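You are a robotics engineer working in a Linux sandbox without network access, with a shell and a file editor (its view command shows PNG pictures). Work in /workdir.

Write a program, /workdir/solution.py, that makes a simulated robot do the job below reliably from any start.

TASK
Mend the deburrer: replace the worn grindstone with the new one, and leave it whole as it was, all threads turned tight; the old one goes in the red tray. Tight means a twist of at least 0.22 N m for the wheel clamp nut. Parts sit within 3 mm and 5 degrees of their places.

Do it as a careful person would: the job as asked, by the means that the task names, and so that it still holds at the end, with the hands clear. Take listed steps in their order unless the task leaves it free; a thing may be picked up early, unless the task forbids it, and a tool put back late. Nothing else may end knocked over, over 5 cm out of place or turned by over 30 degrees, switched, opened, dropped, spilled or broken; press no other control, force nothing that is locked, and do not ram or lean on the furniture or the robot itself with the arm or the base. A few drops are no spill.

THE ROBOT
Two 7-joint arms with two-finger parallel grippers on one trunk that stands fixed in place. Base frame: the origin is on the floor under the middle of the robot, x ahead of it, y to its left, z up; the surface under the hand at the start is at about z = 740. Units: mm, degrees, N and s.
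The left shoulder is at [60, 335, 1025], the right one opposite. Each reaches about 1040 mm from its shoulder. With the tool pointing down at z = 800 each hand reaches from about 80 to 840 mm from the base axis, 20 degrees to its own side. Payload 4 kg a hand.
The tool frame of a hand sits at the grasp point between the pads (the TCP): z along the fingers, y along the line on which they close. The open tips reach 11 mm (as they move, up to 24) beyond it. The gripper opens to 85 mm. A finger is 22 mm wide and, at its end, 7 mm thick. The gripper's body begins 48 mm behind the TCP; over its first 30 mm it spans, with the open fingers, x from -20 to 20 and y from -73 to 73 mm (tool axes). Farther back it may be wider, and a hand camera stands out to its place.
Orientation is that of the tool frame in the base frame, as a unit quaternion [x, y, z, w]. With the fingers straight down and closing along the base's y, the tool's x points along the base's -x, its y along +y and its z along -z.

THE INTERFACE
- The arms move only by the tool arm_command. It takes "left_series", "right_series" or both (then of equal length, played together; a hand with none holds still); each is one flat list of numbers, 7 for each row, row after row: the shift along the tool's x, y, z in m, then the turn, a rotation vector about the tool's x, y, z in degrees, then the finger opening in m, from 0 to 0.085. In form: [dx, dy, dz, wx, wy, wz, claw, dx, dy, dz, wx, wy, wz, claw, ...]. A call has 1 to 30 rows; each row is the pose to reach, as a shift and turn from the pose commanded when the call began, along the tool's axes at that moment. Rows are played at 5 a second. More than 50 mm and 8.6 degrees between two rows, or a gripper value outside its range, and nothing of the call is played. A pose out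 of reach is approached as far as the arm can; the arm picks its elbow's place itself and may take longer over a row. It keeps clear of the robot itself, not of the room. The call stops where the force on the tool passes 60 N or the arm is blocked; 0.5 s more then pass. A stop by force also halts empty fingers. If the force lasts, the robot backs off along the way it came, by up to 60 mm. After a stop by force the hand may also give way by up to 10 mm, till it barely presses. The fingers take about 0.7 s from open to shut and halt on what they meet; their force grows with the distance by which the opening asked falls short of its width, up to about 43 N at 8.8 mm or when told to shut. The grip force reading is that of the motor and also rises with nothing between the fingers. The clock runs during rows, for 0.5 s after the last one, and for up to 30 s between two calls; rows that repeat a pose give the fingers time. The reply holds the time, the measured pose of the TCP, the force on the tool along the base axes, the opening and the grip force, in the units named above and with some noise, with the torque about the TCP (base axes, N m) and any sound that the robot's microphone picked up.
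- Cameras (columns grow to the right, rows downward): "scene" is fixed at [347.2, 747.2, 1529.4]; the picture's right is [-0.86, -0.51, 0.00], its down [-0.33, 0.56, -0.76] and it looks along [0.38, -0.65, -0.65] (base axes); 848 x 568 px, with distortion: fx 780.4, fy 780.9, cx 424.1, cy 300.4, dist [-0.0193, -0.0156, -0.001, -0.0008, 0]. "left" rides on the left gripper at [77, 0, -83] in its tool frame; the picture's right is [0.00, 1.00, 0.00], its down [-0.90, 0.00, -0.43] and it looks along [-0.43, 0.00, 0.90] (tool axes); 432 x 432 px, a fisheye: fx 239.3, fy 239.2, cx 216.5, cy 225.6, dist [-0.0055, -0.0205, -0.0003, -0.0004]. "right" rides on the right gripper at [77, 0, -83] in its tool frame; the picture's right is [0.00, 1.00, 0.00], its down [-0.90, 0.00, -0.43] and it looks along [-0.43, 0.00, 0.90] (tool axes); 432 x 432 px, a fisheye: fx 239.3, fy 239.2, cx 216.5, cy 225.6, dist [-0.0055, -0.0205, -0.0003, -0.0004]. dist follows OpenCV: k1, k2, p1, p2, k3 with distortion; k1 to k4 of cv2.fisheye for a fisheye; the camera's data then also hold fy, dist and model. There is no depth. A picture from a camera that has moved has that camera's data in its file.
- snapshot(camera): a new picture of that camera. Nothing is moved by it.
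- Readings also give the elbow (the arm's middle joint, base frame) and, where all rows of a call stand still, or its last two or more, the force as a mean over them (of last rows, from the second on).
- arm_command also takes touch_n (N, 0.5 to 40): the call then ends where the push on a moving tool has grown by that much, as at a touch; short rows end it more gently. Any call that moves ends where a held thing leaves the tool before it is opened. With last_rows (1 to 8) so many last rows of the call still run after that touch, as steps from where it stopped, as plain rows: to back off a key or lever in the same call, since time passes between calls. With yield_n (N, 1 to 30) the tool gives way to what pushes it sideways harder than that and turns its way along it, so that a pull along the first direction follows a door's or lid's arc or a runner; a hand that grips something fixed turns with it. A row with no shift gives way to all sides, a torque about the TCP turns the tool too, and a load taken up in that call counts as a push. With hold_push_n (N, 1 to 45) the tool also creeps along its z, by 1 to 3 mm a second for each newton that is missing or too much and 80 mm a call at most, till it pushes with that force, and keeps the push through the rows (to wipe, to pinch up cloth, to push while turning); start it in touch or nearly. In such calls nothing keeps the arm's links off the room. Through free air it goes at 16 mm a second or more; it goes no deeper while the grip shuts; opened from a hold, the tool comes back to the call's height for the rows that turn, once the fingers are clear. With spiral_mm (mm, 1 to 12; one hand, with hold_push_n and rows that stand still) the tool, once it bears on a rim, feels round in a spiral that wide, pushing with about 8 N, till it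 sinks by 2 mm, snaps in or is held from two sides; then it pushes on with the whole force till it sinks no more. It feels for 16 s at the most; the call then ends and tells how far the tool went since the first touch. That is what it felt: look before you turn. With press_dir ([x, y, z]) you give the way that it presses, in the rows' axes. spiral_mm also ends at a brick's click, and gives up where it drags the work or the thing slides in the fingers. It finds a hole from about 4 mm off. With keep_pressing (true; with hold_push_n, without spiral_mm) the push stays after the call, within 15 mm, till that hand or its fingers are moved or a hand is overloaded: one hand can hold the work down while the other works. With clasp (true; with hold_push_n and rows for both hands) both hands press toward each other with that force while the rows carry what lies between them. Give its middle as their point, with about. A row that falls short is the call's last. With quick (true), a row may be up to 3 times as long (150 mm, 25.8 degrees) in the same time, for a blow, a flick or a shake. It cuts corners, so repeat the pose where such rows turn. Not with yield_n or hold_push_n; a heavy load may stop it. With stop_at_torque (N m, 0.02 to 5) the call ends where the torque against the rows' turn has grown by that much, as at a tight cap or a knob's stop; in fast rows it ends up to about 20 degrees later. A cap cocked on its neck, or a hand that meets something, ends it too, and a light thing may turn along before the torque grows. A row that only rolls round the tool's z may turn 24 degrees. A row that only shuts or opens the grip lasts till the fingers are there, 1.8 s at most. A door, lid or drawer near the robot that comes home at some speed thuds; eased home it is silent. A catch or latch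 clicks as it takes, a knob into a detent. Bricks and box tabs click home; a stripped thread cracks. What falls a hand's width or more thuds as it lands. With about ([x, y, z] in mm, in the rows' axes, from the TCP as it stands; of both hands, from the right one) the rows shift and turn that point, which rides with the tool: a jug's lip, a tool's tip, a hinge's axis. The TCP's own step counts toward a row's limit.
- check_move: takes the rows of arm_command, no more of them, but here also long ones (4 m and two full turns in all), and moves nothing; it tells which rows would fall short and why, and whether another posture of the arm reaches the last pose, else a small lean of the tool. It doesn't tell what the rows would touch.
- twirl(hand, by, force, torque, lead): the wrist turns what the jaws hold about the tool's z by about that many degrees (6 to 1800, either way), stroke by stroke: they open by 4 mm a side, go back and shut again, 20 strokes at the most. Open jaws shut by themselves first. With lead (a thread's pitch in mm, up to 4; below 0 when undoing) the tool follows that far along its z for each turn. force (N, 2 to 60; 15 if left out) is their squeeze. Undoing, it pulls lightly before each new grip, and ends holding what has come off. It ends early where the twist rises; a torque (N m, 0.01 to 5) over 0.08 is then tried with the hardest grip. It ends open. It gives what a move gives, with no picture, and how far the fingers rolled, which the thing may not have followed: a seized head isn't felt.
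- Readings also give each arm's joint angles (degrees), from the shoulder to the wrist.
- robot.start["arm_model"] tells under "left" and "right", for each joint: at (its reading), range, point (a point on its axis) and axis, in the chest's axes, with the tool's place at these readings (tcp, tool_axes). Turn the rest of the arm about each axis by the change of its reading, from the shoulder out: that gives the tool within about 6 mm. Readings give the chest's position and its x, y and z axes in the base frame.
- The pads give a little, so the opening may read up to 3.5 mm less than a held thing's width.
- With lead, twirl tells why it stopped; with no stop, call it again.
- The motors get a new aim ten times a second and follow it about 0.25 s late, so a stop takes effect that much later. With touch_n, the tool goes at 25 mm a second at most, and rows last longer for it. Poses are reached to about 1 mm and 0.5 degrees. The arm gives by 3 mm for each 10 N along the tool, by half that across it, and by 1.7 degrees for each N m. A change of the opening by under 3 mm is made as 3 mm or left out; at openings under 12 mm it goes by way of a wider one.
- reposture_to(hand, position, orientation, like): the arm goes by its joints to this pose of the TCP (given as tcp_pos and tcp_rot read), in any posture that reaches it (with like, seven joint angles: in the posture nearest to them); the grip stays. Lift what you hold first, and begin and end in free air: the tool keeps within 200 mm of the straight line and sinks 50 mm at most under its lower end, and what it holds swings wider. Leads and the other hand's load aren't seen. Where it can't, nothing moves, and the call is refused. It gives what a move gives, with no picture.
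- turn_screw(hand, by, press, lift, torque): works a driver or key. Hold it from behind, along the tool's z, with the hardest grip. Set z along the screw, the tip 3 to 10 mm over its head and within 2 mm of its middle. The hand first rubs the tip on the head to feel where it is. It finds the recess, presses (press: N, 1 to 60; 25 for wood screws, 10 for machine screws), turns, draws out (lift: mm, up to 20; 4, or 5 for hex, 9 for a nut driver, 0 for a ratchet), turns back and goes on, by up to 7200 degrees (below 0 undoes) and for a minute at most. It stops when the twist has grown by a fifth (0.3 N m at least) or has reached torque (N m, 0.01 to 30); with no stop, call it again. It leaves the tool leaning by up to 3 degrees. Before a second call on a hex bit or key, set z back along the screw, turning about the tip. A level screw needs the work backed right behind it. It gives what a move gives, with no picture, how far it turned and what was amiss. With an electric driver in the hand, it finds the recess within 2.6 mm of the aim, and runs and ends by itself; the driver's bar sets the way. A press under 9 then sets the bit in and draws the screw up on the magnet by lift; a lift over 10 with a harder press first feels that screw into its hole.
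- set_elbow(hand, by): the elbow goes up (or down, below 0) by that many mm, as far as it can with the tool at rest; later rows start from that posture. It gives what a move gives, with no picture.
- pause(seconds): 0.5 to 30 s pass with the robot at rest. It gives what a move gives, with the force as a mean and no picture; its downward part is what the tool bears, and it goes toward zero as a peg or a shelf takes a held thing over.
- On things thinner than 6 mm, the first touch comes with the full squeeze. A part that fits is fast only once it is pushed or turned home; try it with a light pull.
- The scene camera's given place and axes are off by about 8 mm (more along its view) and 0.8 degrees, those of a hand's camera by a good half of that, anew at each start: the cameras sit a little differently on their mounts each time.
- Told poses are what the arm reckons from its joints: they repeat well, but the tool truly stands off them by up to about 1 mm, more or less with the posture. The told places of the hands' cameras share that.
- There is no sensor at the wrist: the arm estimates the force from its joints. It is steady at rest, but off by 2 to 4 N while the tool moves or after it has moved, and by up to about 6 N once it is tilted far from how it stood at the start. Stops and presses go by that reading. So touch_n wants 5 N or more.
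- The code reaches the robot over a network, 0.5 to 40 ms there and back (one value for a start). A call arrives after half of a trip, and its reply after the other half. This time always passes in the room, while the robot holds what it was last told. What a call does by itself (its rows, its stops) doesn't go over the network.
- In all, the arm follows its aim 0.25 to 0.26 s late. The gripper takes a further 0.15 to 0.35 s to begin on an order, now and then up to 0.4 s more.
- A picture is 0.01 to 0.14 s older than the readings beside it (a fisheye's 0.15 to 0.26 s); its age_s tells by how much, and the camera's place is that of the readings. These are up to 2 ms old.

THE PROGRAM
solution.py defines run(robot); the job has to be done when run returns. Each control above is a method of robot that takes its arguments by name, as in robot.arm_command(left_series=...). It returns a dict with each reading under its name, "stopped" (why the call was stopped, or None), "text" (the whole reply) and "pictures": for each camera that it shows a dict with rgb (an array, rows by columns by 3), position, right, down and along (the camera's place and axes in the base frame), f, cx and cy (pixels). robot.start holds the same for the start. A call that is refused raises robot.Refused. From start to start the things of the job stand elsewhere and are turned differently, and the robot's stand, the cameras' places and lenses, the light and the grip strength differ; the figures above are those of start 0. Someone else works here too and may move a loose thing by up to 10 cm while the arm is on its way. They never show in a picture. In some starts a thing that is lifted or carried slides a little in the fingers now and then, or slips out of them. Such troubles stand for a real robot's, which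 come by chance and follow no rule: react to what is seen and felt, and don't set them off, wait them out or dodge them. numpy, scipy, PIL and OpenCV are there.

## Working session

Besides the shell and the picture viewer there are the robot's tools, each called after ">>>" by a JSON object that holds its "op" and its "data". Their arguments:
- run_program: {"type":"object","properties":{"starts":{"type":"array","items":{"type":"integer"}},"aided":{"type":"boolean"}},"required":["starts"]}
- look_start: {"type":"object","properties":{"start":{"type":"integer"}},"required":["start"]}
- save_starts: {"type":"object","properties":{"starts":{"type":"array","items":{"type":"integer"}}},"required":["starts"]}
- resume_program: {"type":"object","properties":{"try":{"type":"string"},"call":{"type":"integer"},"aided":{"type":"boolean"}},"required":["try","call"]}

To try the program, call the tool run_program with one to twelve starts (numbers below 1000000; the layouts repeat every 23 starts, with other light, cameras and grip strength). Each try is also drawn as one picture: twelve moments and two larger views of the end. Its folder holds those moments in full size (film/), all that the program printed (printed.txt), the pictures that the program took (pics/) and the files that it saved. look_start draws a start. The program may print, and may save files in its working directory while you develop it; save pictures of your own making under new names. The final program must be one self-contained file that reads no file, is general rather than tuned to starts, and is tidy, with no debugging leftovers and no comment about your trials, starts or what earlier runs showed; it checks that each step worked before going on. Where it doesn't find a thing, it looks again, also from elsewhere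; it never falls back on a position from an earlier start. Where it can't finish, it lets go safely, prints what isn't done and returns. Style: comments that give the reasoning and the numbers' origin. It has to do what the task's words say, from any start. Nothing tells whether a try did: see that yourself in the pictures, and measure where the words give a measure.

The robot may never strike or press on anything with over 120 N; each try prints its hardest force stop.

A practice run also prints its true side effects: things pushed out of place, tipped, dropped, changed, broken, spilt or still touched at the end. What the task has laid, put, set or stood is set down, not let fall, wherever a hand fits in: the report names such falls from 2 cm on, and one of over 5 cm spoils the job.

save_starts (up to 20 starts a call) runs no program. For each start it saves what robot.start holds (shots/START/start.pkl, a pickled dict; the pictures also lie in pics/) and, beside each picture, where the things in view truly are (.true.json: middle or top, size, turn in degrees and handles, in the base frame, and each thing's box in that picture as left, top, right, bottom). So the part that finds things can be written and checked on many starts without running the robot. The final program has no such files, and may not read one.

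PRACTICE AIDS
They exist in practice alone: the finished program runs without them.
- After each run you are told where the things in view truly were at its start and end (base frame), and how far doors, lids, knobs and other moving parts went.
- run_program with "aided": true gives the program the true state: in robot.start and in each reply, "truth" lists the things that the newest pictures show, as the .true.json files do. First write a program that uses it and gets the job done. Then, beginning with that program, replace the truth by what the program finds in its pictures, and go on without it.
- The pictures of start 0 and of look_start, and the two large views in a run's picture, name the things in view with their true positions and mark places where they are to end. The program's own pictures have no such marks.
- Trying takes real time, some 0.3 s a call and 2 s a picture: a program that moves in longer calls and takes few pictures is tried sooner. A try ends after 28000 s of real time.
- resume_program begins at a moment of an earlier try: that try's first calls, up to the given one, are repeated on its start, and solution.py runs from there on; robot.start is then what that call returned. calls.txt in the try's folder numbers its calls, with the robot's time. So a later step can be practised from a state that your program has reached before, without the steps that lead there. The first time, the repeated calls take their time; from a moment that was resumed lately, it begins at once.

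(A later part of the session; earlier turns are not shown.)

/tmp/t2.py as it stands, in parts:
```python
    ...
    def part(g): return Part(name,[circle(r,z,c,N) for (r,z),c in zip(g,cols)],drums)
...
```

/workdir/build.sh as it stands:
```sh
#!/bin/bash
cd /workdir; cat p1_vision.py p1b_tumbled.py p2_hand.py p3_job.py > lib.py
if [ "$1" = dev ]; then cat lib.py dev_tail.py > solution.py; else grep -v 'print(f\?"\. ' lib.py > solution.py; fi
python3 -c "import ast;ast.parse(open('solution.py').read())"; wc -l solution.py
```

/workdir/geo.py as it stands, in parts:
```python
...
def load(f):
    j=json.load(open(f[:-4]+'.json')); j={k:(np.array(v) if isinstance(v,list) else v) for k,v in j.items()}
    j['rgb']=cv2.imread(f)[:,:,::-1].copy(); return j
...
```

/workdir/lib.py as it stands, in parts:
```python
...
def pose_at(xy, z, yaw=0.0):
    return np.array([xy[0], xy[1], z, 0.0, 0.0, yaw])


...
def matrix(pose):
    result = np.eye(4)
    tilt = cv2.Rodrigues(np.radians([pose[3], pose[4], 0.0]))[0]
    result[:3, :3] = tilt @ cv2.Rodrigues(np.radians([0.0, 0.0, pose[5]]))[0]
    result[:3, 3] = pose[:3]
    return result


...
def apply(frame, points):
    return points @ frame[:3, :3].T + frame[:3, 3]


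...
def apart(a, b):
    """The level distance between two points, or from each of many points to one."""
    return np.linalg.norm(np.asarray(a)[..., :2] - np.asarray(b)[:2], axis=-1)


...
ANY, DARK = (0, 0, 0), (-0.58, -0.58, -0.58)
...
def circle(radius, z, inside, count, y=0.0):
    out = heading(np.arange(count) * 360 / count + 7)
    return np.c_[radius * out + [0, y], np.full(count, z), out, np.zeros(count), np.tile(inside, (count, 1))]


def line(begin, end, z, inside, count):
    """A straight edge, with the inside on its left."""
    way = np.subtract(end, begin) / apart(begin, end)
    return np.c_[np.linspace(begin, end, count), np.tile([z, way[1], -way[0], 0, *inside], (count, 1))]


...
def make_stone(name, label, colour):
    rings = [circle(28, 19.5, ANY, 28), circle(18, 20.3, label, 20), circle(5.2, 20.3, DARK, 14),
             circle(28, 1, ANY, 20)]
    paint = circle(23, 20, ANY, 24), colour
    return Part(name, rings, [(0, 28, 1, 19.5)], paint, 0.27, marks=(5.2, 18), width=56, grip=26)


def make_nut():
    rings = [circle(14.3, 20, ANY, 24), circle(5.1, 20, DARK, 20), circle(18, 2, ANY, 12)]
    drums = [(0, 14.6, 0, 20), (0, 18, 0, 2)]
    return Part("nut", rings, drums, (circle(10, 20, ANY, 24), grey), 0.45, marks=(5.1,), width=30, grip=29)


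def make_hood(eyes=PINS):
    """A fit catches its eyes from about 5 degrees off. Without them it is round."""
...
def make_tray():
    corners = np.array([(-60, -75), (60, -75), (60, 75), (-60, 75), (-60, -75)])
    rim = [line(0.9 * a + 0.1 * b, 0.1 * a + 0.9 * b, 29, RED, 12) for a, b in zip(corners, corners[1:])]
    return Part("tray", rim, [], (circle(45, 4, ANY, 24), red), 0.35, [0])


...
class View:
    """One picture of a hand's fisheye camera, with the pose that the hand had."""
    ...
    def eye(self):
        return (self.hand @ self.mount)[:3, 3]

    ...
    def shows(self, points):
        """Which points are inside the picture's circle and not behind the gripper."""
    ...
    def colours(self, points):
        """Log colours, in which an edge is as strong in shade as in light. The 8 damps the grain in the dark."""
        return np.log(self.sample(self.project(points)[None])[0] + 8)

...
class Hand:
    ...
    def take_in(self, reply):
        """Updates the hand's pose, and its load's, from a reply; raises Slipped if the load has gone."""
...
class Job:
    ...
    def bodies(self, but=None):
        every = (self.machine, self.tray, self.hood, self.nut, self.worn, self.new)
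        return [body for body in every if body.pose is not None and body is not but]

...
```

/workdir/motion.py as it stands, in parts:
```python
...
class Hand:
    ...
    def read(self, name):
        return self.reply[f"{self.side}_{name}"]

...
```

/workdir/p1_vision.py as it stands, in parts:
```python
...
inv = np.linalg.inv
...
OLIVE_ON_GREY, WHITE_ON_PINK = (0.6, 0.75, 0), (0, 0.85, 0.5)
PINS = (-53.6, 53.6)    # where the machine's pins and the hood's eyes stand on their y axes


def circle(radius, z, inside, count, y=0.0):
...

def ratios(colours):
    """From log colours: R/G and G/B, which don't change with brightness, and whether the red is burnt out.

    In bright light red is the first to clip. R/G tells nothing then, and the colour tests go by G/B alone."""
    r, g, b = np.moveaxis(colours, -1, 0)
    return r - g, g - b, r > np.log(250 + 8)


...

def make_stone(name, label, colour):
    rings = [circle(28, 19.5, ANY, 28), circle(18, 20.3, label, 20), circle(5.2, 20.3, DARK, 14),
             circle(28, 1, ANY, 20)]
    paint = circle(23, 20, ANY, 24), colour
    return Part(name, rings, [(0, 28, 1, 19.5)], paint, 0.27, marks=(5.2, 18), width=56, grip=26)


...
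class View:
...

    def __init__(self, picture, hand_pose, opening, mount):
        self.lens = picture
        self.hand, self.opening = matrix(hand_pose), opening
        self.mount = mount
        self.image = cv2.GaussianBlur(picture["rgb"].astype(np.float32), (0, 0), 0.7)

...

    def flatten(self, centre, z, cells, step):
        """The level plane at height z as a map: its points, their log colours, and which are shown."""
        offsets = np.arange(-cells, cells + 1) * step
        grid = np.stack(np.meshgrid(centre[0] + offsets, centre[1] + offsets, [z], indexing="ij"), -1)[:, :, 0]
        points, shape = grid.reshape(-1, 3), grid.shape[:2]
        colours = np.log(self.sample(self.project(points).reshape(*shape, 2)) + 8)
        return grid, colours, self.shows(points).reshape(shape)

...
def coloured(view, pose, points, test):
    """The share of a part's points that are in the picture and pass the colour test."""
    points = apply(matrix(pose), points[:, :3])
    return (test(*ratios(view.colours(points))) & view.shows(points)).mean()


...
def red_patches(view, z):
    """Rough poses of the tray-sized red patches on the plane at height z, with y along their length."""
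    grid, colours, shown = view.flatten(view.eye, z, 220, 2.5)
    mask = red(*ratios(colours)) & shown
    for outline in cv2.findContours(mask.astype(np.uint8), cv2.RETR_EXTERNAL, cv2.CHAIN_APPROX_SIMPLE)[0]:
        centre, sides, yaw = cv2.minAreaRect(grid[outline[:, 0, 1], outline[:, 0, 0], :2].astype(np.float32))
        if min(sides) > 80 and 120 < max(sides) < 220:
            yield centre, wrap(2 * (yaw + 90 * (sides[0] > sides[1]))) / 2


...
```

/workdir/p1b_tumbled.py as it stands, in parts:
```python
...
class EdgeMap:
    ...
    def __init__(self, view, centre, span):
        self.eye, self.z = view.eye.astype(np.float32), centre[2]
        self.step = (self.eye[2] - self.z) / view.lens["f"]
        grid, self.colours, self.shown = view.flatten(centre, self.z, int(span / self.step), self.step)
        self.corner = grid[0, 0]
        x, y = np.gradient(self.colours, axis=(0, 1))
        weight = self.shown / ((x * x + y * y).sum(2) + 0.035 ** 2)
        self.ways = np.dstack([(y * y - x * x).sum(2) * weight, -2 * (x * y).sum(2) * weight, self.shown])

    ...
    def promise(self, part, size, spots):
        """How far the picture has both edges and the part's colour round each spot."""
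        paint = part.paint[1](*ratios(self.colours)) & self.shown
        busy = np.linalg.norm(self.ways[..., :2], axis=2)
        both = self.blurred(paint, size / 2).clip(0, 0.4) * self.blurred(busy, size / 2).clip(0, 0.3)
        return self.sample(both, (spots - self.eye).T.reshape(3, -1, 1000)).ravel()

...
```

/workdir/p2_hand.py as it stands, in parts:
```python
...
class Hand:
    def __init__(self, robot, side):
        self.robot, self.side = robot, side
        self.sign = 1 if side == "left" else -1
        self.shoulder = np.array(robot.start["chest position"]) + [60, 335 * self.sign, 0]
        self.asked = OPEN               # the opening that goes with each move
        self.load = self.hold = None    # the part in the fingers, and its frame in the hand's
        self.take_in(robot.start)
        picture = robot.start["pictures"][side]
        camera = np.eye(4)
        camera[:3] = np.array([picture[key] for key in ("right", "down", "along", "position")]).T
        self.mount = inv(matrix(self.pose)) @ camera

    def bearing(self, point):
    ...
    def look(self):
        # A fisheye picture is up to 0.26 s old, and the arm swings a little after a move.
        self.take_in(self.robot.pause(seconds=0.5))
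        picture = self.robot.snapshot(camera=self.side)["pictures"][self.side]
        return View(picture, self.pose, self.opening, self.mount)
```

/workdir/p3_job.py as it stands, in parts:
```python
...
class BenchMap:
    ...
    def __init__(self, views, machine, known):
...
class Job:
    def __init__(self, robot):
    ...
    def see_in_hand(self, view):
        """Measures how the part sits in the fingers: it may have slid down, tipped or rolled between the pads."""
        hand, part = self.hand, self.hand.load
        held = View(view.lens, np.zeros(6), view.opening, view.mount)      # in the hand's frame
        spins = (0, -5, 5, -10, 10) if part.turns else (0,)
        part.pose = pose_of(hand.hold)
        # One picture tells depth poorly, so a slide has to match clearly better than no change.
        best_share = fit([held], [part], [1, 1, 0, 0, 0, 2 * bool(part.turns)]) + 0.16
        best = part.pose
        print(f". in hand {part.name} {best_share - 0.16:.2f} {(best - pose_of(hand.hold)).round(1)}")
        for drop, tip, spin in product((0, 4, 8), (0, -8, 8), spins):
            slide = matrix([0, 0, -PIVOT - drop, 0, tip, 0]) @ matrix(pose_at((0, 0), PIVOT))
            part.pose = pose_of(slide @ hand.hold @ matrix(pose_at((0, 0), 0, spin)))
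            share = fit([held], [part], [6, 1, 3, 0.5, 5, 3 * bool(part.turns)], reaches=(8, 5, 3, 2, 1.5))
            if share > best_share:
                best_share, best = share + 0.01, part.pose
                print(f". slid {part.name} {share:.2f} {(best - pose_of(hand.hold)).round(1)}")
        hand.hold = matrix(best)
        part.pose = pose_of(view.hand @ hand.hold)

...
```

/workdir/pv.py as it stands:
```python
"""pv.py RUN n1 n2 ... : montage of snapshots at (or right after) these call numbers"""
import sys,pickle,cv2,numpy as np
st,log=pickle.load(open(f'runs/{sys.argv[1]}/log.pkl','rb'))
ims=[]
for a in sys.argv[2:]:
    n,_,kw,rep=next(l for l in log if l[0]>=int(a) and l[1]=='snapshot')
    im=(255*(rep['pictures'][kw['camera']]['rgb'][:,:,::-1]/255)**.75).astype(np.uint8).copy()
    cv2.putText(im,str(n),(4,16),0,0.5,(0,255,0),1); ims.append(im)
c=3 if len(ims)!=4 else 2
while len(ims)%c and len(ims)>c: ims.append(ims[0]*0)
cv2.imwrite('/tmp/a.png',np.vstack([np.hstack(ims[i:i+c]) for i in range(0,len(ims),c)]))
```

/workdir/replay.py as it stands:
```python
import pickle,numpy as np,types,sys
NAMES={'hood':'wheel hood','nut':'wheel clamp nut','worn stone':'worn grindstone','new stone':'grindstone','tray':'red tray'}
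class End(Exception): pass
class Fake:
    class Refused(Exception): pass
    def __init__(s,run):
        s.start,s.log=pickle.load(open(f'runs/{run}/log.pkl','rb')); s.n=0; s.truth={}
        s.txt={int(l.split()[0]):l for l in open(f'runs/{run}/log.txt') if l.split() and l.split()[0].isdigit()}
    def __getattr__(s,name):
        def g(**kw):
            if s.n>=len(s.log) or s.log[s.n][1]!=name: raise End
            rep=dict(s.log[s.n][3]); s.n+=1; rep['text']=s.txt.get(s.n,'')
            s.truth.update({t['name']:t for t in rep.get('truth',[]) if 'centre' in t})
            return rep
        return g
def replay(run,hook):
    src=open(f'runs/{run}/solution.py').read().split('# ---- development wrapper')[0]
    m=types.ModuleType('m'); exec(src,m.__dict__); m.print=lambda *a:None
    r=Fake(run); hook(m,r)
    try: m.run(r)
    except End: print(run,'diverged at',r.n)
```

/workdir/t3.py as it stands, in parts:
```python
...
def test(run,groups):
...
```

```bash
cd /workdir && cp final_v5.py solution.py; python3 t21.py 034_start230 | grep -v stone; python3 pv.py 034_start230 4 10 13; python3 ev.py 034 | cut -c1-190
```

```text
4 score 0.5778476 rgb [242.43 198.4  144.13] rg,gb [0.19 0.3 ] False 0.78125
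7 score 0.41748005 rgb [70.9  65.61 65.15] rg,gb [0.14 0.18] False 0.43333333333333335
10 score 0.5306454 rgb [241.22 206.75 152.25] rg,gb [0.15 0.28] False 0.71875
13 score 0.38768324 rgb [242.41 211.52 162.56] rg,gb [0.12 0.25] False 0.6875
16 score 0.5690158 rgb [226.86 186.37 128.49] rg,gb [0.18 0.34] False 0.765625
034_start230
   18
   Stopped: Stuck('the deburrer is nowhere to be seen'). Not done: look the bench over, take the hood off, take the nut off, put t
034_start231
   319
   64 MOVED wheel hood [655.0, 10.0, 917.0](seen 63)->[476.0, -61.0, 779.0] tilt 91 yaw -90.0->57.0
   65 MOVED wheel hood [476.0, -61.0, 779.0](seen 64)->[492.0, -38.0, 779.0] tilt 90 yaw 57.0->57.0
   89 MOVED wheel hood [493.0, -37.0, 779.0](seen 88)->[493.0, -37.0, 824.0] tilt 90 yaw 56.0->56.0
   90 TILT wheel hood [477.0, 121.0, 830.0] 90->21
   92 MOVED wheel hood [477.0, 121.0, 795.0](seen 91)->[452.0, 94.0, 783.0] tilt 0 yaw -28.0->-21.0
   209 MOVED wheel clamp nut [656.0, 10.0, 884.0](seen 208)->[516.0, -28.0, 750.0] tilt 0 yaw -171.0->-164.0
   267 MOVED worn grindstone [655.0, 9.0, 883.0](seen 266)->[730.0, 109.0, 834.0] tilt 88 yaw -90.0->70.0
   268 MOVED worn grindstone [730.0, 109.0, 834.0](seen 267)->[869.0, 258.0, 750.0] tilt 0 yaw 70.0->-44.0
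   dropping hood 8 18
   The hood slipped; looking for it.
   dropping nut 10 18
   The nut slipped; looking for it.
   dropping worn stone 1 22
   The worn stone slipped; looking for it.
   Stopped: Stuck('the worn stone is nowhere to be seen'). Not done: put the worn stone in the tray, fit the new stone, put the nu
034_start232
   572
   66 MOVED wheel hood [655.0, -90.0, 918.0](seen 65)->[322.0, 172.0, 779.0] tilt 90 yaw -90.0->-130.0
   67 MOVED wheel hood [322.0, 172.0, 779.0](seen 66)->[331.0, 184.0, 779.0] tilt 90 yaw -130.0->-130.0
   93 MOVED wheel hood [330.0, 183.0, 779.0](seen 92)->[331.0, 183.0, 823.0] tilt 90 yaw -131.0->-130.0
   94 TILT wheel hood [520.0, 69.0, 831.0] 90->11
   96 TILT wheel hood [517.0, 84.0, 783.0] 11->0
   215 MOVED wheel clamp nut [656.0, -90.0, 884.0](seen 214)->[629.0, -209.0, 761.0] tilt 94 yaw -82.0->-100.0
   216 MOVED wheel clamp nut [629.0, -209.0, 761.0](seen 215)->[305.0, 250.0, 22.0] tilt 98 yaw -100.0->-104.0
   217 MOVED wheel clamp nut [305.0, 250.0, 22.0](seen 216)->[734.0, 650.0, 18.0] tilt 95 yaw -104.0->147.0
   219 MOVED wheel clamp nut [734.0, 650.0, 18.0](seen 218)->[502.0, 494.0, 17.0] tilt 96 yaw 147.0->110.0
   220 MOVED wheel clamp nut [502.0, 494.0, 17.0](seen 219)->[783.0, 430.0, 17.0] tilt 98 yaw 110.0->-40.0
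   222 MOVED wheel clamp nut [783.0, 430.0, 17.0](seen 221)->[492.0, 430.0, 17.0] tilt 96 yaw -40.0->137.0
   223 MOVED wheel clamp nut [492.0, 430.0, 17.0](seen 222)->[859.0, 556.0, 18.0] tilt 94 yaw 137.0->-92.0
   224 MOVED wheel clamp nut [859.0, 556.0, 18.0](seen 223)->[860.0, 549.0, 18.0] tilt 94 yaw -92.0->-89.0
   225 MOVED wheel clamp nut [860.0, 549.0, 18.0](seen 224)->[780.0, 489.0, 17.0] tilt 95 yaw -89.0->-94.0
   226 MOVED wheel clamp nut [780.0, 489.0, 17.0](seen 225)->[448.0, 412.0, 17.0] tilt 99 yaw -94.0->-77.0
   227 MOVED wheel clamp nut [448.0, 412.0, 17.0](seen 226)->[761.0, 401.0, 18.0] tilt 92 yaw -77.0->-120.0
   229 MOVED wheel clamp nut [761.0, 401.0, 18.0](seen 228)->[619.0, 377.0, 17.0] tilt 101 yaw -120.0->64.0
   230 MOVED wheel clamp nut [619.0, 377.0, 17.0](seen 229)->[453.0, 362.0, 17.0] tilt 101 yaw 64.0->-67.0
   232 MOVED wheel clamp nut [453.0, 362.0, 17.0](seen 231)->[475.0, 335.0, 17.0] tilt 101 yaw -67.0->-38.0
   233 MOVED wheel clamp nut [475.0, 335.0, 17.0](seen 232)->[445.0, 388.0, 17.0] tilt 101 yaw -38.0->113.0
   235 MOVED wheel clamp nut [445.0, 389.0, 17.0](seen 234)->[446.0, 419.0, 17.0] tilt 101 yaw 114.0->-105.0
   dropping hood 10 18
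   The hood slipped; looking for it.
   dropping nut 1 20
   The nut slipped; looking for it.
   Stopped: Stuck('the nut is nowhere to be seen'). Not done: take the nut off, put the worn stone in the tray, fit the new stone,
034_start233
   468
   64 MOVED wheel hood [656.0, 60.0, 918.0](seen 63)->[610.0, 29.0, 846.0] tilt 81 yaw -90.0->-52.0
   89 MOVED wheel hood [610.0, 28.0, 846.0](seen 88)->[611.0, 29.0, 886.0] tilt 73 yaw -53.0->-55.0
   90 TILT wheel hood [469.0, 147.0, 831.0] 73->10
   92 MOVED wheel hood [468.0, 147.0, 789.0](seen 91)->[459.0, 141.0, 783.0] tilt 0 yaw -74.0->-72.0
   213 MOVED wheel clamp nut [656.0, 61.0, 884.0](seen 212)->[542.0, 8.0, 750.0] tilt 0 yaw 178.0->176.0
   271 MOVED worn grindstone [655.0, 60.0, 884.0](seen 270)->[654.0, -74.0, 750.0] tilt 0 yaw -90.0->-89.0
   337 MOVED grindstone [561.0, 334.0, 787.0](seen 336)->[645.0, 174.0, 768.0] tilt 88 yaw -130.0->-174.0
   338 MOVED grindstone [645.0, 174.0, 768.0](seen 337)->[642.0, 176.0, 768.0] tilt 90 yaw -174.0->169.0
   366 TILT grindstone [602.0, 261.0, 797.0] 90->1
   428 MOVED wheel clamp nut [471.0, -28.0, 788.0](seen 427)->[174.0, -119.0, 111.0] tilt 67 yaw 176.0->-15.0
   429 MOVED wheel clamp nut [174.0, -119.0, 111.0](seen 428)->[369.0, -205.0, 10.0] tilt 180 yaw -15.0->-72.0
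   466 STOP stopped in row 7 (left hand): the arm was blocked (hand on the other arm); the commanded pose is now the measu
   dropping hood 1 17
   The hood slipped; looking for it.
   dropping nut 9 19
   The nut slipped; looking for it.
   dropping worn stone 9 21
   The worn stone slipped; looking for it.
   dropping new stone 14 22
   The new stone slipped; looking for it.
   dropping nut 9 18
   The nut slipped; looking for it.
   Stopped: Stuck("the left hand doesn't get to [ 650. -178.  970.]: stopped in row 7 (left hand): the arm was blocked (hand on th
034_start234
   106
   64 MOVED wheel hood [656.0, 10.0, 918.0](seen 63)->[48.0, 380.0, 127.0] tilt 68 yaw -90.0->144.0
   65 MOVED wheel hood [48.0, 380.0, 127.0](seen 64)->[-464.0, 1021.0, 42.0] tilt 87 yaw 144.0->-141.0
   66 TILT wheel hood [-464.0, 1021.0, 39.0] 87->90
   dropping hood 6 18
   The hood slipped; looking for it.
   Stopped: Stuck('the hood is nowhere to be seen'). Not done: take the hood off, take the nut off, put the worn stone in the tray
034_start235
   117
   66 MOVED wheel hood [655.0, -40.0, 917.0](seen 65)->[257.0, -96.0, 744.0] tilt 28 yaw -90.0->-90.0
   67 MOVED wheel hood [257.0, -96.0, 744.0](seen 66)->[495.0, -283.0, 41.0] tilt 91 yaw -90.0->134.0
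   68 MOVED wheel hood [495.0, -283.0, 41.0](seen 67)->[504.0, -280.0, 39.0] tilt 90 yaw 134.0->134.0
   70 MOVED wheel hood [504.0, -280.0, 39.0](seen 69)->[497.0, -272.0, 39.0] tilt 90 yaw 134.0->134.0
   dropping hood 9 17
   The hood slipped; looking for it.
   Stopped: Stuck('the hood is nowhere to be seen'). Not done: take the hood off, take the nut off, put the worn stone in the tray
034_start236
   306
   64 MOVED wheel hood [556.0, 10.0, 917.0](seen 63)->[424.0, 301.0, 784.0] tilt 116 yaw -90.0->167.0
   65 MOVED wheel hood [424.0, 301.0, 784.0](seen 64)->[485.0, 360.0, 779.0] tilt 90 yaw 167.0->-169.0
   89 MOVED wheel hood [485.0, 362.0, 779.0](seen 88)->[485.0, 362.0, 824.0] tilt 90 yaw -169.0->-169.0
   90 TILT wheel hood [383.0, 129.0, 830.0] 90->5
   91 TILT wheel hood [385.0, 129.0, 786.0] 5->1
   133 STOP stopped in row 7 (left hand): the held thing left the tool; the commanded pose is now the measured one
   256 MOVED wheel clamp nut [556.0, 11.0, 885.0](seen 255)->[617.0, 36.0, 827.0] tilt 101 yaw -84.0->-3.0
   dropping hood 4 18
   The hood slipped; looking for it.
   The hood slipped; looking for it.
   dropping nut 0 18
   The nut slipped; looking for it.
   Stopped: Stuck('no hand can take the nut as it lies'). Not done: take the nut off, put the worn stone in the tray, fit the new 
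034_start237
   589
   64 MOVED wheel hood [655.0, 9.0, 918.0](seen 63)->[361.0, 13.0, 779.0] tilt 90 yaw -90.0->11.0
   65 MOVED wheel hood [361.0, 13.0, 779.0](seen 64)->[358.0, 12.0, 779.0] tilt 90 yaw 11.0->11.0
   89 MOVED wheel hood [356.0, 12.0, 779.0](seen 88)->[356.0, 12.0, 824.0] tilt 90 yaw 10.0->10.0
   90 TILT wheel hood [476.0, 129.0, 831.0] 90->19
   92 MOVED wheel hood [475.0, 128.0, 794.0](seen 91)->[446.0, 130.0, 783.0] tilt 0 yaw -108.0->-115.0
   251 MOVED wheel hood [487.0, 130.0, 783.0](seen 250)->[435.0, 72.0, 783.0] tilt 0 yaw -90.0->-95.0
   268 MOVED worn grindstone [656.0, 10.0, 884.0](seen 267)->[612.0, -123.0, 768.0] tilt 47 yaw -90.0->64.0
   269 MOVED worn grindstone [612.0, -123.0, 768.0](seen 268)->[640.0, -118.0, 753.0] tilt 5 yaw 64.0->80.0
   342 STOP stopped in row 9 (right hand): the held thing left the tool; the commanded pose is now the measured one
   342 TILT worn grindstone [649.0, -122.0, 750.0] 6->0
   407 MOVED grindstone [769.0, 212.0, 788.0](seen 406)->[681.0, 55.0, 833.0] tilt 31 yaw -175.0->-152.0
   436 TILT grindstone [552.0, 195.0, 796.0] 31->13
   437 TILT grindstone [553.0, 195.0, 750.0] 13->1
   471 STOP stopped in row 9 (left hand): the held thing left the tool; the commanded pose is now the measured one
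   471 MOVED grindstone [552.0, 195.0, 788.0](seen 470)->[588.0, 133.0, 750.0] tilt 0 yaw -157.0->-136.0
   533 STOP stopped in row 5 (left hand): the held thing left the tool; the commanded pose is now the measured one
   565 MOVED wheel clamp nut [454.0, -29.0, 787.0](seen 564)->[571.0, -148.0, 763.0] tilt 153 yaw -100.0->121.0
   566 MOVED wheel clamp nut [571.0, -148.0, 763.0](seen 565)->[550.0, -162.0, 757.0] tilt 101 yaw 121.0->143.0
   dropping hood 5 18
   The hood slipped; looking for it.
   dropping nut 6 17
   The nut slipped; looking for it.
   dropping worn stone 2 22
   The worn stone slipped; looking for it.
   The worn stone slipped; looking for it.
   dropping new stone 13 20
   The new stone slipped; looking for it.
   The new stone slipped; looking for it.
   The nut slipped; looking for it.
   dropping nut 13 18
   The nut slipped; looking for it.
   Stopped: Stuck('no hand can take the nut as it lies'). Not done: put the nut on and tighten it, put the hood back, check the tr
```

View /tmp/a.png

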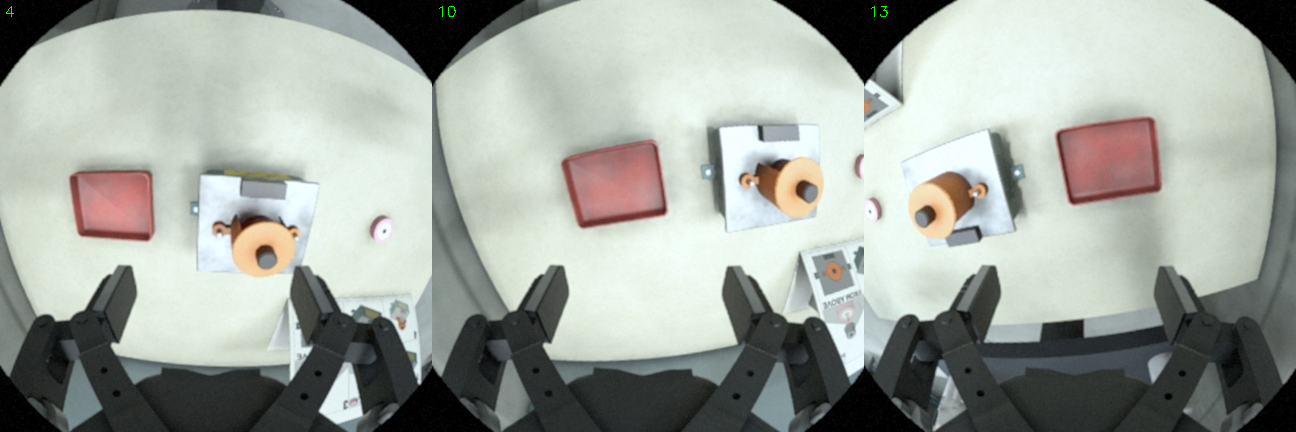

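```bash
cd /workdir
cat > col.py <<'EOF'
"""colours of the parts in all logged pictures, with the start picture's bench colour"""
import pickle,glob,numpy as np,sys
from lib import *
def cast(pic):
    c=np.log(pic['rgb'][::4,::4].reshape(-1,3).astype(float)+8)
    c=c[(c.max(1)<np.log(250))]; c=c[c[:,1]>np.percentile(c[:,1],65)]
    return np.median(-np.diff(c),0)
N={'wheel hood':make_hood(),'grindstone':make_stone('n',ANY,pink),'worn grindstone':make_stone('w',ANY,grey),'wheel clamp nut':make_nut(),'red tray':make_tray()}
H={'wheel hood':43,'grindstone':10,'worn grindstone':10,'wheel clamp nut':10,'red tray':15}
rows=[]
def add(run,n,side,v,truth,cs):
    T={t['name']:t for t in truth if 'centre' in t}
    for k,p in N.items():
        if k not in T or T[k]['tilt']>3: continue
        p.pose=pose_at(T[k]['centre'],T[k]['centre'][2]-H[k])
        if k in('worn grindstone','wheel clamp nut','grindstone') and 'wheel hood' in T and apart(T['wheel hood']['centre'],p.pose)<70: continue
        if k=='red tray' and 'worn grindstone' in T and apart(T['worn grindstone']['centre'],p.pose)<10 and T['worn grindstone']['centre'][2]>760: continue
        pts=apply(matrix(p.pose),p.paint[0][:,:3]); sh=v.shows(pts)
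        if sh.mean()<0.7: continue
        rows.append((run,n,side,k,v.colours(pts),sh,cs[side],v.eye[2]-p.pose[2]))
class R: pass
for d in sorted(glob.glob('runs/0[123]*'))+sorted(glob.glob('shots/*')):
    try:
        if 'runs' in d: st,log=pickle.load(open(d+'/log.pkl','rb'))
        else:
            st,log=pickle.load(open(d+'/start.pkl','rb')),[]
    except Exception: continue
    if 'left' not in st['pictures']: continue
    R.start=st; hands={s:Hand(R,s) for s in('left','right')}; cs={s:cast(st['pictures'][s]) for s in hands}
    if not log:
        import json
        for s,h in hands.items():
            t=json.load(open(d+f'/pics/000_{s}.true.json')); t=t if isinstance(t,list) else t.get('things',[])
            add(d,0,s,View(st['pictures'][s],h.pose,h.opening,h.mount),t,cs)
    for n,name,kw,rep in log:
        if name=='snapshot':
            if kw['camera'] not in hands: continue
            h=hands[kw['camera']]; add(d,n,h.side,View(rep['pictures'][h.side],h.pose,h.opening,h.mount),rep.get('truth',[]),cs)
        elif 'left_tcp_pos' in rep and 'stopped' in rep:
            for h in hands.values(): h.take_in(rep)
pickle.dump(rows,open('col.pkl','wb')); print(len(rows), sum('shots' in r[0] for r in rows))
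EOF
timeout 550 python3 col.py; head -c 500 shots/230/pics/000_right.true.json
```

```text
16069 500
{"time_s": 0.0, "things": [{"name": "grindstone", "centre": [669.0, 295.0, 750.0], "size": [56.0, 56.0, 20.0], "yaw": 14.0, "tilt": 0, "foot_top_z": [740.0, 760.0], "box": [373, 257, 394, 280]}, {"name": "wheel hood", "centre": [655.0, 10.0, 853.0], "size": [128.0, 78.0, 87.0], "yaw": -90.0, "tilt": 0, "foot_top_z": [810.0, 897.0], "box": [258, 279, 303, 328]}, {"name": "wheel clamp nut", "centre": [655.0, 10.0, 854.0], "size": [36.0, 36.0, 20.0], "yaw": -90.0, "tilt": 0, "foot_top_z": [844.0, 8
```

```bash
cd /workdir && cat > slips.py <<'EOF'
import pickle,glob,numpy as np
tot=0
for d in sorted(glob.glob('runs/0[0123]*')):
    try: st,log=pickle.load(open(d+'/log.pkl','rb'))
    except Exception: continue
    tot+=len(log)>300
    for i,(n,name,kw,rep) in enumerate(log):
        if name=='arm_command' and 'left the tool' in (rep.get('stopped') or ''):
            s='left' if 'left_series' in kw else 'right'; r=np.array(kw[s+'_series']).reshape(-1,7)
            prev=next(l[3] for l in log[i-1::-1] if s+'_tcp_pos' in l[3]); p0,p1=np.array(prev[s+'_tcp_pos']),np.array(rep[s+'_tcp_pos'])
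            T={}
            for l in log[:i]: T.update({t['name']:t for t in l[3].get('truth',[]) if 'centre' in t})
            T2=dict(T)
            for l in log[i:i+8]: T2.update({t['name']:t for t in l[3].get('truth',[]) if 'centre' in t})
            w=prev[s+'_width']
            k=min((k for k in T if 'tray' not in k and 'leaf' not in k and ('stone' in k)==(w>45) and ('hood' in k)==(w<26)),key=lambda k:np.linalg.norm(T[k]['centre']-p0),default=None)
            if k: print(d[5:],n,k[-10:],'lift' if np.hypot(*r[-1,:2])<0.01 else 'carry',p1.round(),'->',T2[k]['centre'],T2[k]['tilt'])
print(tot)
EOF
python3 slips.py
```

```text
007_start36 67 wheel hood carry [ 432. -262.  963.] -> [446.0, -230.0, 783.0] 0
007_start36 159 grindstone carry [ 601. -254.  900.] -> [599.0, -223.0, 750.0] 0
013_start31 60 wheel hood lift [656. -40. 951.] -> [884.0, -17.0, 774.0] 77
013_start34 131  clamp nut lift [655.  61. 904.] -> [655.0, 60.0, 863.0] 0
013_start36 59 wheel hood lift [605. -89. 929.] -> [606.0, -90.0, 853.0] 0
018_start40 61 wheel hood carry [438.  81. 870.] -> [438.0, 79.0, 783.0] 0
018_start48 156 grindstone lift [656. -91. 880.] -> [655.0, -90.0, 834.0] 0
018_start51 189 grindstone lift [589. 231. 790.] -> [592.0, 231.0, 750.0] 0
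020_start52 202 grindstone carry [517. 145. 841.] -> [511.0, 163.0, 750.0] 0
020_start52 350 wheel hood lift [388. 129. 866.] -> [371.0, 132.0, 783.0] 0
020_start53 200 grindstone lift [768. 212. 802.] -> [771.0, 212.0, 750.0] 0
021_start70 176 grindstone lift [655.  10. 877.] -> [655.0, 10.0, 834.0] 0
021_start70 194 grindstone carry [654. -94. 871.] -> [644.0, -140.0, 767.0] 135
022_start7 221 grindstone lift [769. 212. 804.] -> [771.0, 215.0, 750.0] 0
024_start12 591 grindstone lift [675. 101. 787.] -> [676.0, 102.0, 750.0] 0
024_start5 374 grindstone lift [589. 231. 803.] -> [590.0, 232.0, 750.0] 0
024_start5 478 grindstone carry [589. -53. 882.] -> [520.0, -59.0, 750.0] 180
024_start7 180  clamp nut carry [785.  85. 873.] -> [798.0, 103.0, 750.0] 180
031_start269 202 grindstone lift [674.  83. 797.] -> [674.0, 82.0, 750.0] 0
031_start331 239  clamp nut carry [537.  16. 850.] -> [502.0, -31.0, 750.0] 180
031_start332 61 wheel hood lift [656.  10. 929.] -> [655.0, 10.0, 853.0] 0
031_start76 204 grindstone carry [727. 140. 847.] -> [742.0, 139.0, 750.0] 0
034_start236 133 wheel hood lift [386. 130. 870.] -> [387.0, 129.0, 783.0] 0
034_start237 342 grindstone lift [ 640. -116.  801.] -> [649.0, -122.0, 750.0] 0
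034_start237 471 grindstone carry [599. 113. 851.] -> [588.0, 133.0, 750.0] 0
034_start237 533  clamp nut lift [455. -31. 792.] -> [455.0, -30.0, 750.0] 0
61
```

```bash
cd /workdir && cat > col2.py <<'EOF'
import pickle,numpy as np,cv2
rows=pickle.load(open('col.pkl','rb'))
np.set_printoptions(suppress=True,precision=2,linewidth=200)
cs=np.array(list({(r[0],r[2]):r[6] for r in rows}.values())); print('cast',np.percentile(cs,[0,5,50,95,100],axis=0).T)
col={'wheel hood':(0,140,255),'grindstone':(255,0,255),'worn grindstone':(0,160,0),'wheel clamp nut':(200,100,0),'red tray':(0,0,220)}
ims=[]
for bal in (0,1):
    im=np.full((640,640,3),255,np.uint8); P=lambda a,b:(int(120+a*400),int(480-b*400))
    for t in np.arange(-.3,1.3,.1):
        cv2.line(im,P(t,-1),P(t,2),(225,)*3 if abs(t)>.01 else (0,0,0)); cv2.line(im,P(-1,t),P(2,t),(225,)*3 if abs(t)>.01 else (0,0,0))
    for run,n,side,k,c,sh,cast,h in rows:
        c=c[sh]; m=np.median(c,0); x=np.median(-np.diff(c),0)-bal*(cast-[0.04,0.15])
        if m[0]>np.log(258): cv2.circle(im,P(*x),3,col[k],1)
        else: cv2.circle(im,P(*x),1,col[k],-1)
    ims.append(im)
cv2.imwrite('/tmp/a.png',np.hstack(ims))
EOF
python3 col2.py
```

```text
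cast [[-0.06 -0.02  0.03  0.07  0.16]
 [ 0.06  0.08  0.14  0.19  0.25]]
```

View /tmp/a.png

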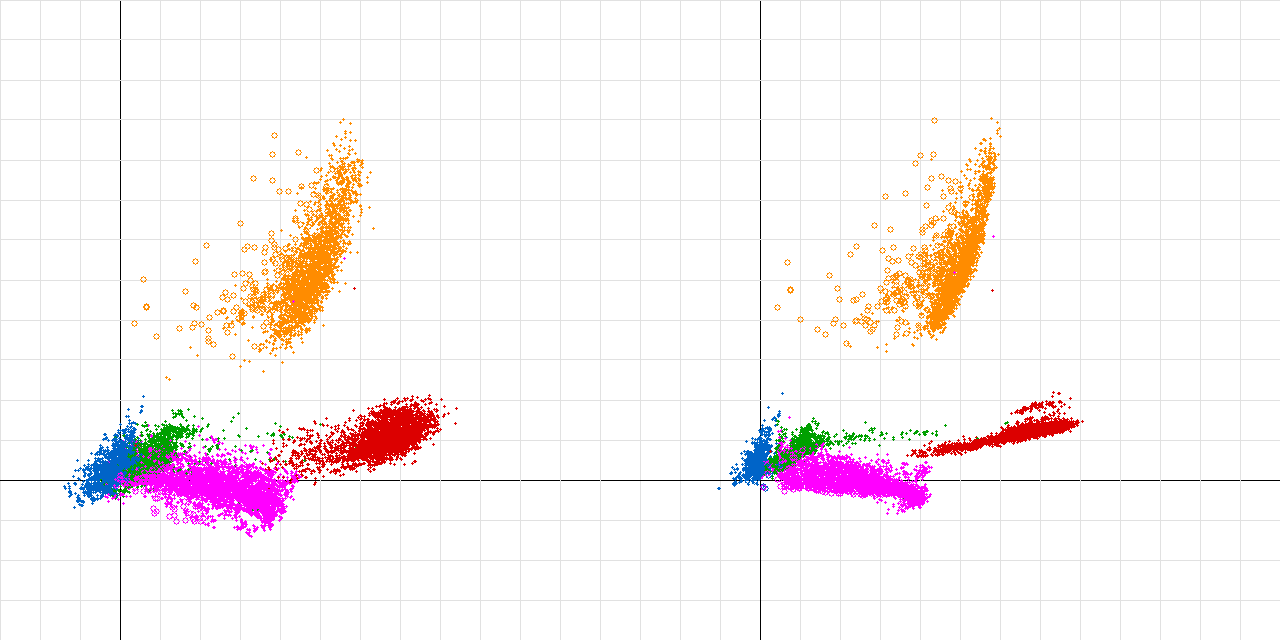

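```bash
cd /workdir && python3 - <<'EOF'
p='/workdir/p1_vision.py'; s=open(p).read()
a=s.index("def ratios(colours):"); b=s.index("def make_stone")
s=s[:a]+'''def bench_tint(rgb):
    """The log ratios R/G and G/B of the bench, which fills the brightest third of a picture from high over it."""
    colours = np.log(rgb[rgb.max(2) < BURNT] + 8.0)
    return np.median(-np.diff(colours[colours[:, 1] > np.percentile(colours[:, 1], 65)]), 0)


# Colour tests on the log ratios R/G and G/B less the bench's, so that brightness and colour cast drop out.
# Each limit lies between the bench's 0 and the part's colour under glare. Where the red is burnt out,
# R/G tells nothing and G/B decides.
def pink(rg, gb, burnt):
    return (rg - gb > 0.22) & (gb < 0.02) | burnt & (gb < -0.05)


def orange(rg, gb, burnt):
    return ((rg > 0.08) | burnt) & (gb > 0.1)


def grey(rg, gb, _):
    return (rg - gb < 0.29) & (rg < 0.21)


def red(rg, gb, _):
    return (rg > 0.2) & (rg - gb > 0.3)


'''+s[b:]
s=s.replace('''PINS = (-53.6, 53.6)    # where the machine's pins and the hood's eyes stand on their y axes
''','''PINS = (-53.6, 53.6)    # where the machine's pins and the hood's eyes stand on their y axes
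BURNT = 248             # a channel this bright is clipped at 255, give or take the grain
''')
s=s.replace('''    def __init__(self, picture, hand_pose, opening, mount):
        self.lens = picture
        self.hand, self.opening = matrix(hand_pose), opening
        self.mount = mount
''','''    def __init__(self, picture, hand_pose, opening, mount, tint):
        self.lens = picture
        self.hand, self.opening = matrix(hand_pose), opening
        self.mount, self.tint = mount, tint
''')
s=s.replace('''    def flatten(self, centre, z, cells, step):''','''    def passes(self, test, colours):
        r, g, b = np.moveaxis(colours, -1, 0)
        return test(r - g - self.tint[0], g - b - self.tint[1], r > np.log(BURNT + 8))

    def flatten(self, centre, z, cells, step):''')
s=s.replace("(test(*ratios(view.colours(points))) & view.shows(points)).mean()","(view.passes(test, view.colours(points)) & view.shows(points)).mean()")
s=s.replace("mask = red(*ratios(colours)) & shown","mask = view.passes(red, colours) & shown")
open(p,'w').write(s)
p='/workdir/p1b_tumbled.py'; s=open(p).read()
s=s.replace('''        self.eye, self.z = view.eye.astype(np.float32), centre[2]
''','''        self.view, self.eye, self.z = view, view.eye.astype(np.float32), centre[2]
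''')
s=s.replace("part.paint[1](*ratios(self.colours)) & self.shown","self.view.passes(part.paint[1], self.colours) & self.shown")
open(p,'w').write(s)
p='/workdir/p2_hand.py'; s=open(p).read()
s=s.replace('''        self.mount = inv(matrix(self.pose)) @ camera
''','''        self.mount, self.tint = inv(matrix(self.pose)) @ camera, bench_tint(picture["rgb"])
''')
s=s.replace("View(picture, self.pose, self.opening, self.mount)","View(picture, self.pose, self.opening, self.mount, self.tint)")
open(p,'w').write(s)
p='/workdir/p3_job.py'; s=open(p).read()
s=s.replace("View(view.lens, np.zeros(6), view.opening, view.mount)      # in","View(view.lens, np.zeros(6), view.opening, view.mount, view.tint)   # in")
open(p,'w').write(s)
EOF
./build.sh dev; cp final_v5.py solution.py; cat > col3.py <<'EOF'
import pickle,numpy as np,glob,collections,lib,lib_v5 as old
rows=pickle.load(open('col.pkl','rb'))
T={'wheel hood':'orange','grindstone':'pink','worn grindstone':'grey','wheel clamp nut':'grey','red tray':'red'}
res=collections.defaultdict(list)
for run,n,side,k,c,sh,cast,h in rows:
    r,g,b=c.T
    for t in ('orange','pink','grey','red'):
        o=(getattr(old,t)(*old.ratios(c))&sh).mean(); nw=(getattr(lib,t)(r-g-cast[0],g-b-cast[1],r>np.log(256))&sh).mean()
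        res[k,t,h<200].append((o>=.35,nw>=.35))
for k in T:
    for near in (True,False):
        print(k,'near' if near else 'far',len(res[k,'red',near]),*[f"{t}{'*' if T[k]==t else ''} {np.mean(res[k,t,near],0).round(3)}" for t in ('orange','pink','grey','red') if res[k,t,near]])
# tint against the bench's middle patch
e=[]
for d in glob.glob('shots/*'):
    st=pickle.load(open(d+'/start.pkl','rb'))
    for s in('left','right'):
        rgb=st['pictures'][s]['rgb']; m=rgb[100:180,150:280].reshape(-1,3); m=m[m.max(1)<245]
        if len(m)>2000: e.append((*(lib.bench_tint(rgb)-np.median(-np.diff(np.log(m+8.)),0)),))
print(np.percentile(e,[0,2,50,98,100],axis=0).T.round(3))
EOF
python3 col3.py
```

```text
1610 solution.py
wheel hood near 582 orange* [1. 1.] pink [0. 0.] grey [0. 0.] red [0. 0.]
wheel hood far 2315 orange* [0.998 1.   ] pink [0. 0.] grey [0.016 0.013] red [0. 0.]
grindstone near 1345 orange [0.001 0.001] pink* [0.967 0.977] grey [0.283 0.283] red [0.852 0.929]
grindstone far 2994 orange [0.    0.001] pink* [0.909 0.966] grey [0.461 0.465] red [0.423 0.655]
worn grindstone near 900 orange [0. 0.] pink [0.019 0.021] grey* [0.994 0.994] red [0.012 0.018]
worn grindstone far 1478 orange [0. 0.] pink [0.177 0.255] grey* [0.996 0.996] red [0.099 0.134]
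wheel clamp nut near 1548 orange [0. 0.] pink [0.007 0.007] grey* [1. 1.] red [0. 0.]
wheel clamp nut far 863 orange [0. 0.] pink [0.017 0.022] grey* [1. 1.] red [0. 0.]
red tray near 201 orange [0.005 0.005] pink [0.965 0.935] grey [0.03 0.03] red* [0.985 0.985]
red tray far 3843 orange [0. 0.] pink [0.998 0.979] grey [0. 0.] red* [1. 1.]
[[-0.012 -0.006  0.001  0.005  0.008]
 [-0.047 -0.012  0.     0.008  0.012]]
```

```bash
cd /workdir && grep -n "" runs/034_start233/log.txt | sed -n '/dropping nut 9 18/,$p' | sed 's/|.*//; s/^[0-9]*://' | grep -v "snap" | cut -c1-150; echo; tail -22 runs/034_start236/log.txt | grep '>>' | cut -c1-130;  tail -22 runs/034_start237/log.txt | grep '>>' | cut -c1-130
```

```text
>> dropping nut 9 18
>> The nut slipped; looking for it.
429 813.6 arm_c l [655.7, 59.5, 950.3] [-0.0, 0.0, 0.2] F[0.3, -1.2, -0.2] w85.1 e[373, 197, 1272] j7=154.9  ['heard: thud, thud'] 
>> . machine 0.96 [-0.35 -0.45  0.    0.    0.   -0.02]
>> . on spindle nut 0.50 0.05 839.5 True
432 816.2 arm_c l [609.5, 39.5, 969.8] [0.1, -0.2, -3.4] F[-0.6, -1.2, -0.1] w85.1 e[336, 192, 1311] j7=155.4   
435 821.0 arm_c l [609.5, 38.4, 970.0] [-0.0, 0.0, 86.8] F[-0.7, -0.3, -1.9] w85.1 e[320, 158, 1307] j7=71.8   
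438 825.5 arm_c l [609.9, 38.9, 970.1] [0.0, 0.2, 176.4] F[-0.2, -1.1, -1.1] w85.1 e[309, 126, 1296] j7=-11.6   
>> . far nut 0.27 [ 641. -161.  782.] 18
441 839.4 arm_c l [468.5, 419.8, 1059.5] [-0.0, -0.3, 37.1] F[0.6, -2.1, -0.3] w85.1 e[169, 340, 1431] j7=159.2   
442 841.3 arm_c r [641.0, -160.8, 862.1] [-0.0, 0.0, -8.4] F[-0.1, 0.5, 1.0] w85.1 e[396, -327, 1278] j7=138.7   
445 845.9 arm_c r [640.5, -161.4, 860.9] [0.0, 0.2, -98.2] F[0.2, -1.9, -0.5] w85.1 e[378, -279, 1296] j7=59.2   
448 850.7 arm_c r [640.9, -160.5, 862.6] [-0.2, -0.2, 171.4] F[-0.2, 0.1, 0.4] w85.1 e[361, -226, 1300] j7=-20.6   
>> . near nut 0.26 [ 650. -178.  779.] 8
>> . stand up nut left [ 646. -175.  798.  -10.  -13.  -25.] [469. -27. 772.  -3. -10. -15.]
451 863.1 arm_c r [690.3, -240.6, 979.5] [-0.2, 0.1, -16.4] F[1.1, 0.1, 0.1] w85.1 e[393, -339, 1282] j7=146.4   
452 868.2 arm_c l [631.0, -166.0, 848.9] [-10.4, -13.4, -25.1] F[0.0, -1.2, -0.9] w85.1 e[344, 100, 1234] j7=161.4   
>> . still there 0.35
455 872.0 arm_c l [633.2, -164.6, 850.4] [-10.4, -13.4, -25.1] F[-0.5, -1.5, -1.1] w52.4 e[345, 101, 1233] j7=161.6   
456 875.1 arm_c l [645.6, -174.6, 797.0] [-10.4, -13.4, -25.1] F[0.0, -2.6, -0.4] w52.4 e[360, 88, 1193] j7=161.5 {'touch_n': 10}  
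457 877.4 arm_c l [645.6, -174.6, 797.4] [-10.4, -13.4, -25.1] F[0.0, -2.6, -0.4] w0.0 e[360, 88, 1194] j7=161.5   
>> . got [-0.4  0.3 -0.2  0.1  0.  -0.1] 0.0
458 879.5 arm_c l [645.6, -174.6, 797.4] [-10.4, -13.4, -25.1] F[-0.1, -2.5, -0.5] w52.4 e[360, 88, 1194] j7=161.5   
459 881.4 arm_c l [633.4, -165.0, 850.1] [-10.8, -13.2, -25.0] F[-0.4, -1.4, -0.5] w52.4 e[344, 100, 1234] j7=162.4   
460 883.4 arm_c l [649.6, -177.8, 969.1] [-12.9, -15.4, -16.3] F[-1.0, -0.6, -3.7] w85.1 e[337, 104, 1246] j7=154.8   
463 888.1 arm_c l [636.3, -189.3, 967.2] [-13.4, -15.2, 72.5] F[-18.7, -5.2, -5.0] w83.2 e[319, 89, 1253] j7=67.6   
466 891.0 arm_c l [628.7, -195.9, 921.1] [-10.7, -18.4, 93.5] F[-1.0, -0.1, 3.3] w85.7 e[298, 68, 1253] j7=44.6  ['stops so far: 1', 'stopped in row 7
>> Stopped: Stuck("the left hand doesn't get to [ 650. -178.  970.]: stopped in row 7 (left hand): the arm was blocked (hand on the other arm); the co
467 892.3 arm_c l [624.7, -196.1, 918.9] [-9.9, -16.1, 93.8] F[-1.4, -2.0, -0.8] w85.1 e[307, 66, 1241] j7=44.6  ['stops so far: 1'] 
468 893.6 arm_c l [626.4, -194.2, 1001.4] [-10.1, -16.1, 93.9] F[-0.8, 0.5, 0.6] w85.1 e[317, 72, 1236] j7=43.9  ['stops so far: 1'] 

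>> . got [ 0.6  0.1  0.6 -0.1 -0.2 -0.1] 0.0
>> . far nut 0.23 [615.  37. 825.] 12
>> . near nut 0.30 [617.  35. 829.] 105
>> Stopped: Stuck('no hand can take the nut as it lies'). Not done: take the nut off, put the worn stone in the tray, fit the new 
>> . machine 1.00 [-0.15  0.1   0.    0.    0.    0.24]
>> . on spindle nut 0.39 -0.05 840.6 True
>> . far nut 0.40 [ 552. -162.  757.] 93
>> . near nut 0.29 [ 550. -163.  758.] 101
>> Stopped: Stuck('no hand can take the nut as it lies'). Not done: put the nut on and tighten it, put the hood back, check the tr
```

```bash
cd /workdir && cp lib.py lib_v6.py && cat > t23.py <<'EOF'
import sys,pickle,numpy as np
from replay import *
out={}
for run in sys.argv[1:]:
    def hook(m,r):
        f=m.Job.plan_standing
        def g(self,part,failed):
            out[run,r.n]=(r.start,part.name,{b.name:b.pose.copy() for b in self.bodies()},self.bench.grid,self.bench.distance,self.hand.side,dict(r.truth))
            return f(self,part,failed)
        m.Job.plan_standing=g
    replay(run,hook)
pickle.dump(out,open('/tmp/st_'+sys.argv[1]+'.pkl','wb')); print(list(out))
EOF
(OMP_NUM_THREADS=1 python3 t23.py 034_start236 2>/dev/null &  OMP_NUM_THREADS=1 python3 t23.py 034_start237 2>/dev/null; wait); sed -n '/dropping nut 0/,$p' runs/034_start236/log.txt | grep '>>' | cut -c1-130; python3 pv.py 034_start236 296 299 302; cp /tmp/a.png /tmp/b.png; python3 pv.py 034_start237 580 583 586; python3 -c "
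import cv2,numpy as np; cv2.imwrite('/tmp/a.png',np.vstack([cv2.imread('/tmp/b.png'),cv2.imread('/tmp/a.png')]))"
```

```text
[('034_start236', 82), ('034_start236', 278), ('034_start236', 304)]
[('034_start237', 82), ('034_start237', 428), ('034_start237', 587)]
>> dropping nut 0 18
>> The nut slipped; looking for it.
>> . machine 0.97 [-0.56 -0.36  0.    0.    0.   -0.04]
>> . on spindle nut 0.37 -0.08 849.7 True
>> . far nut 0.34 [479. 253. 772.] 174
>> . near nut 0.25 [480. 273. 775.] 8
>> . stand up nut left [480. 270. 794.   8.   0.  17.] [355. -30. 772.  -0.   0.  -0.]
>> . still there 0.44
>> . got [ 0.6  0.1  0.6 -0.1 -0.2 -0.1] 0.0
>> . far nut 0.23 [615.  37. 825.] 12
>> . near nut 0.30 [617.  35. 829.] 105
>> Stopped: Stuck('no hand can take the nut as it lies'). Not done: take the nut off, put the worn stone in the tray, fit the new 
```

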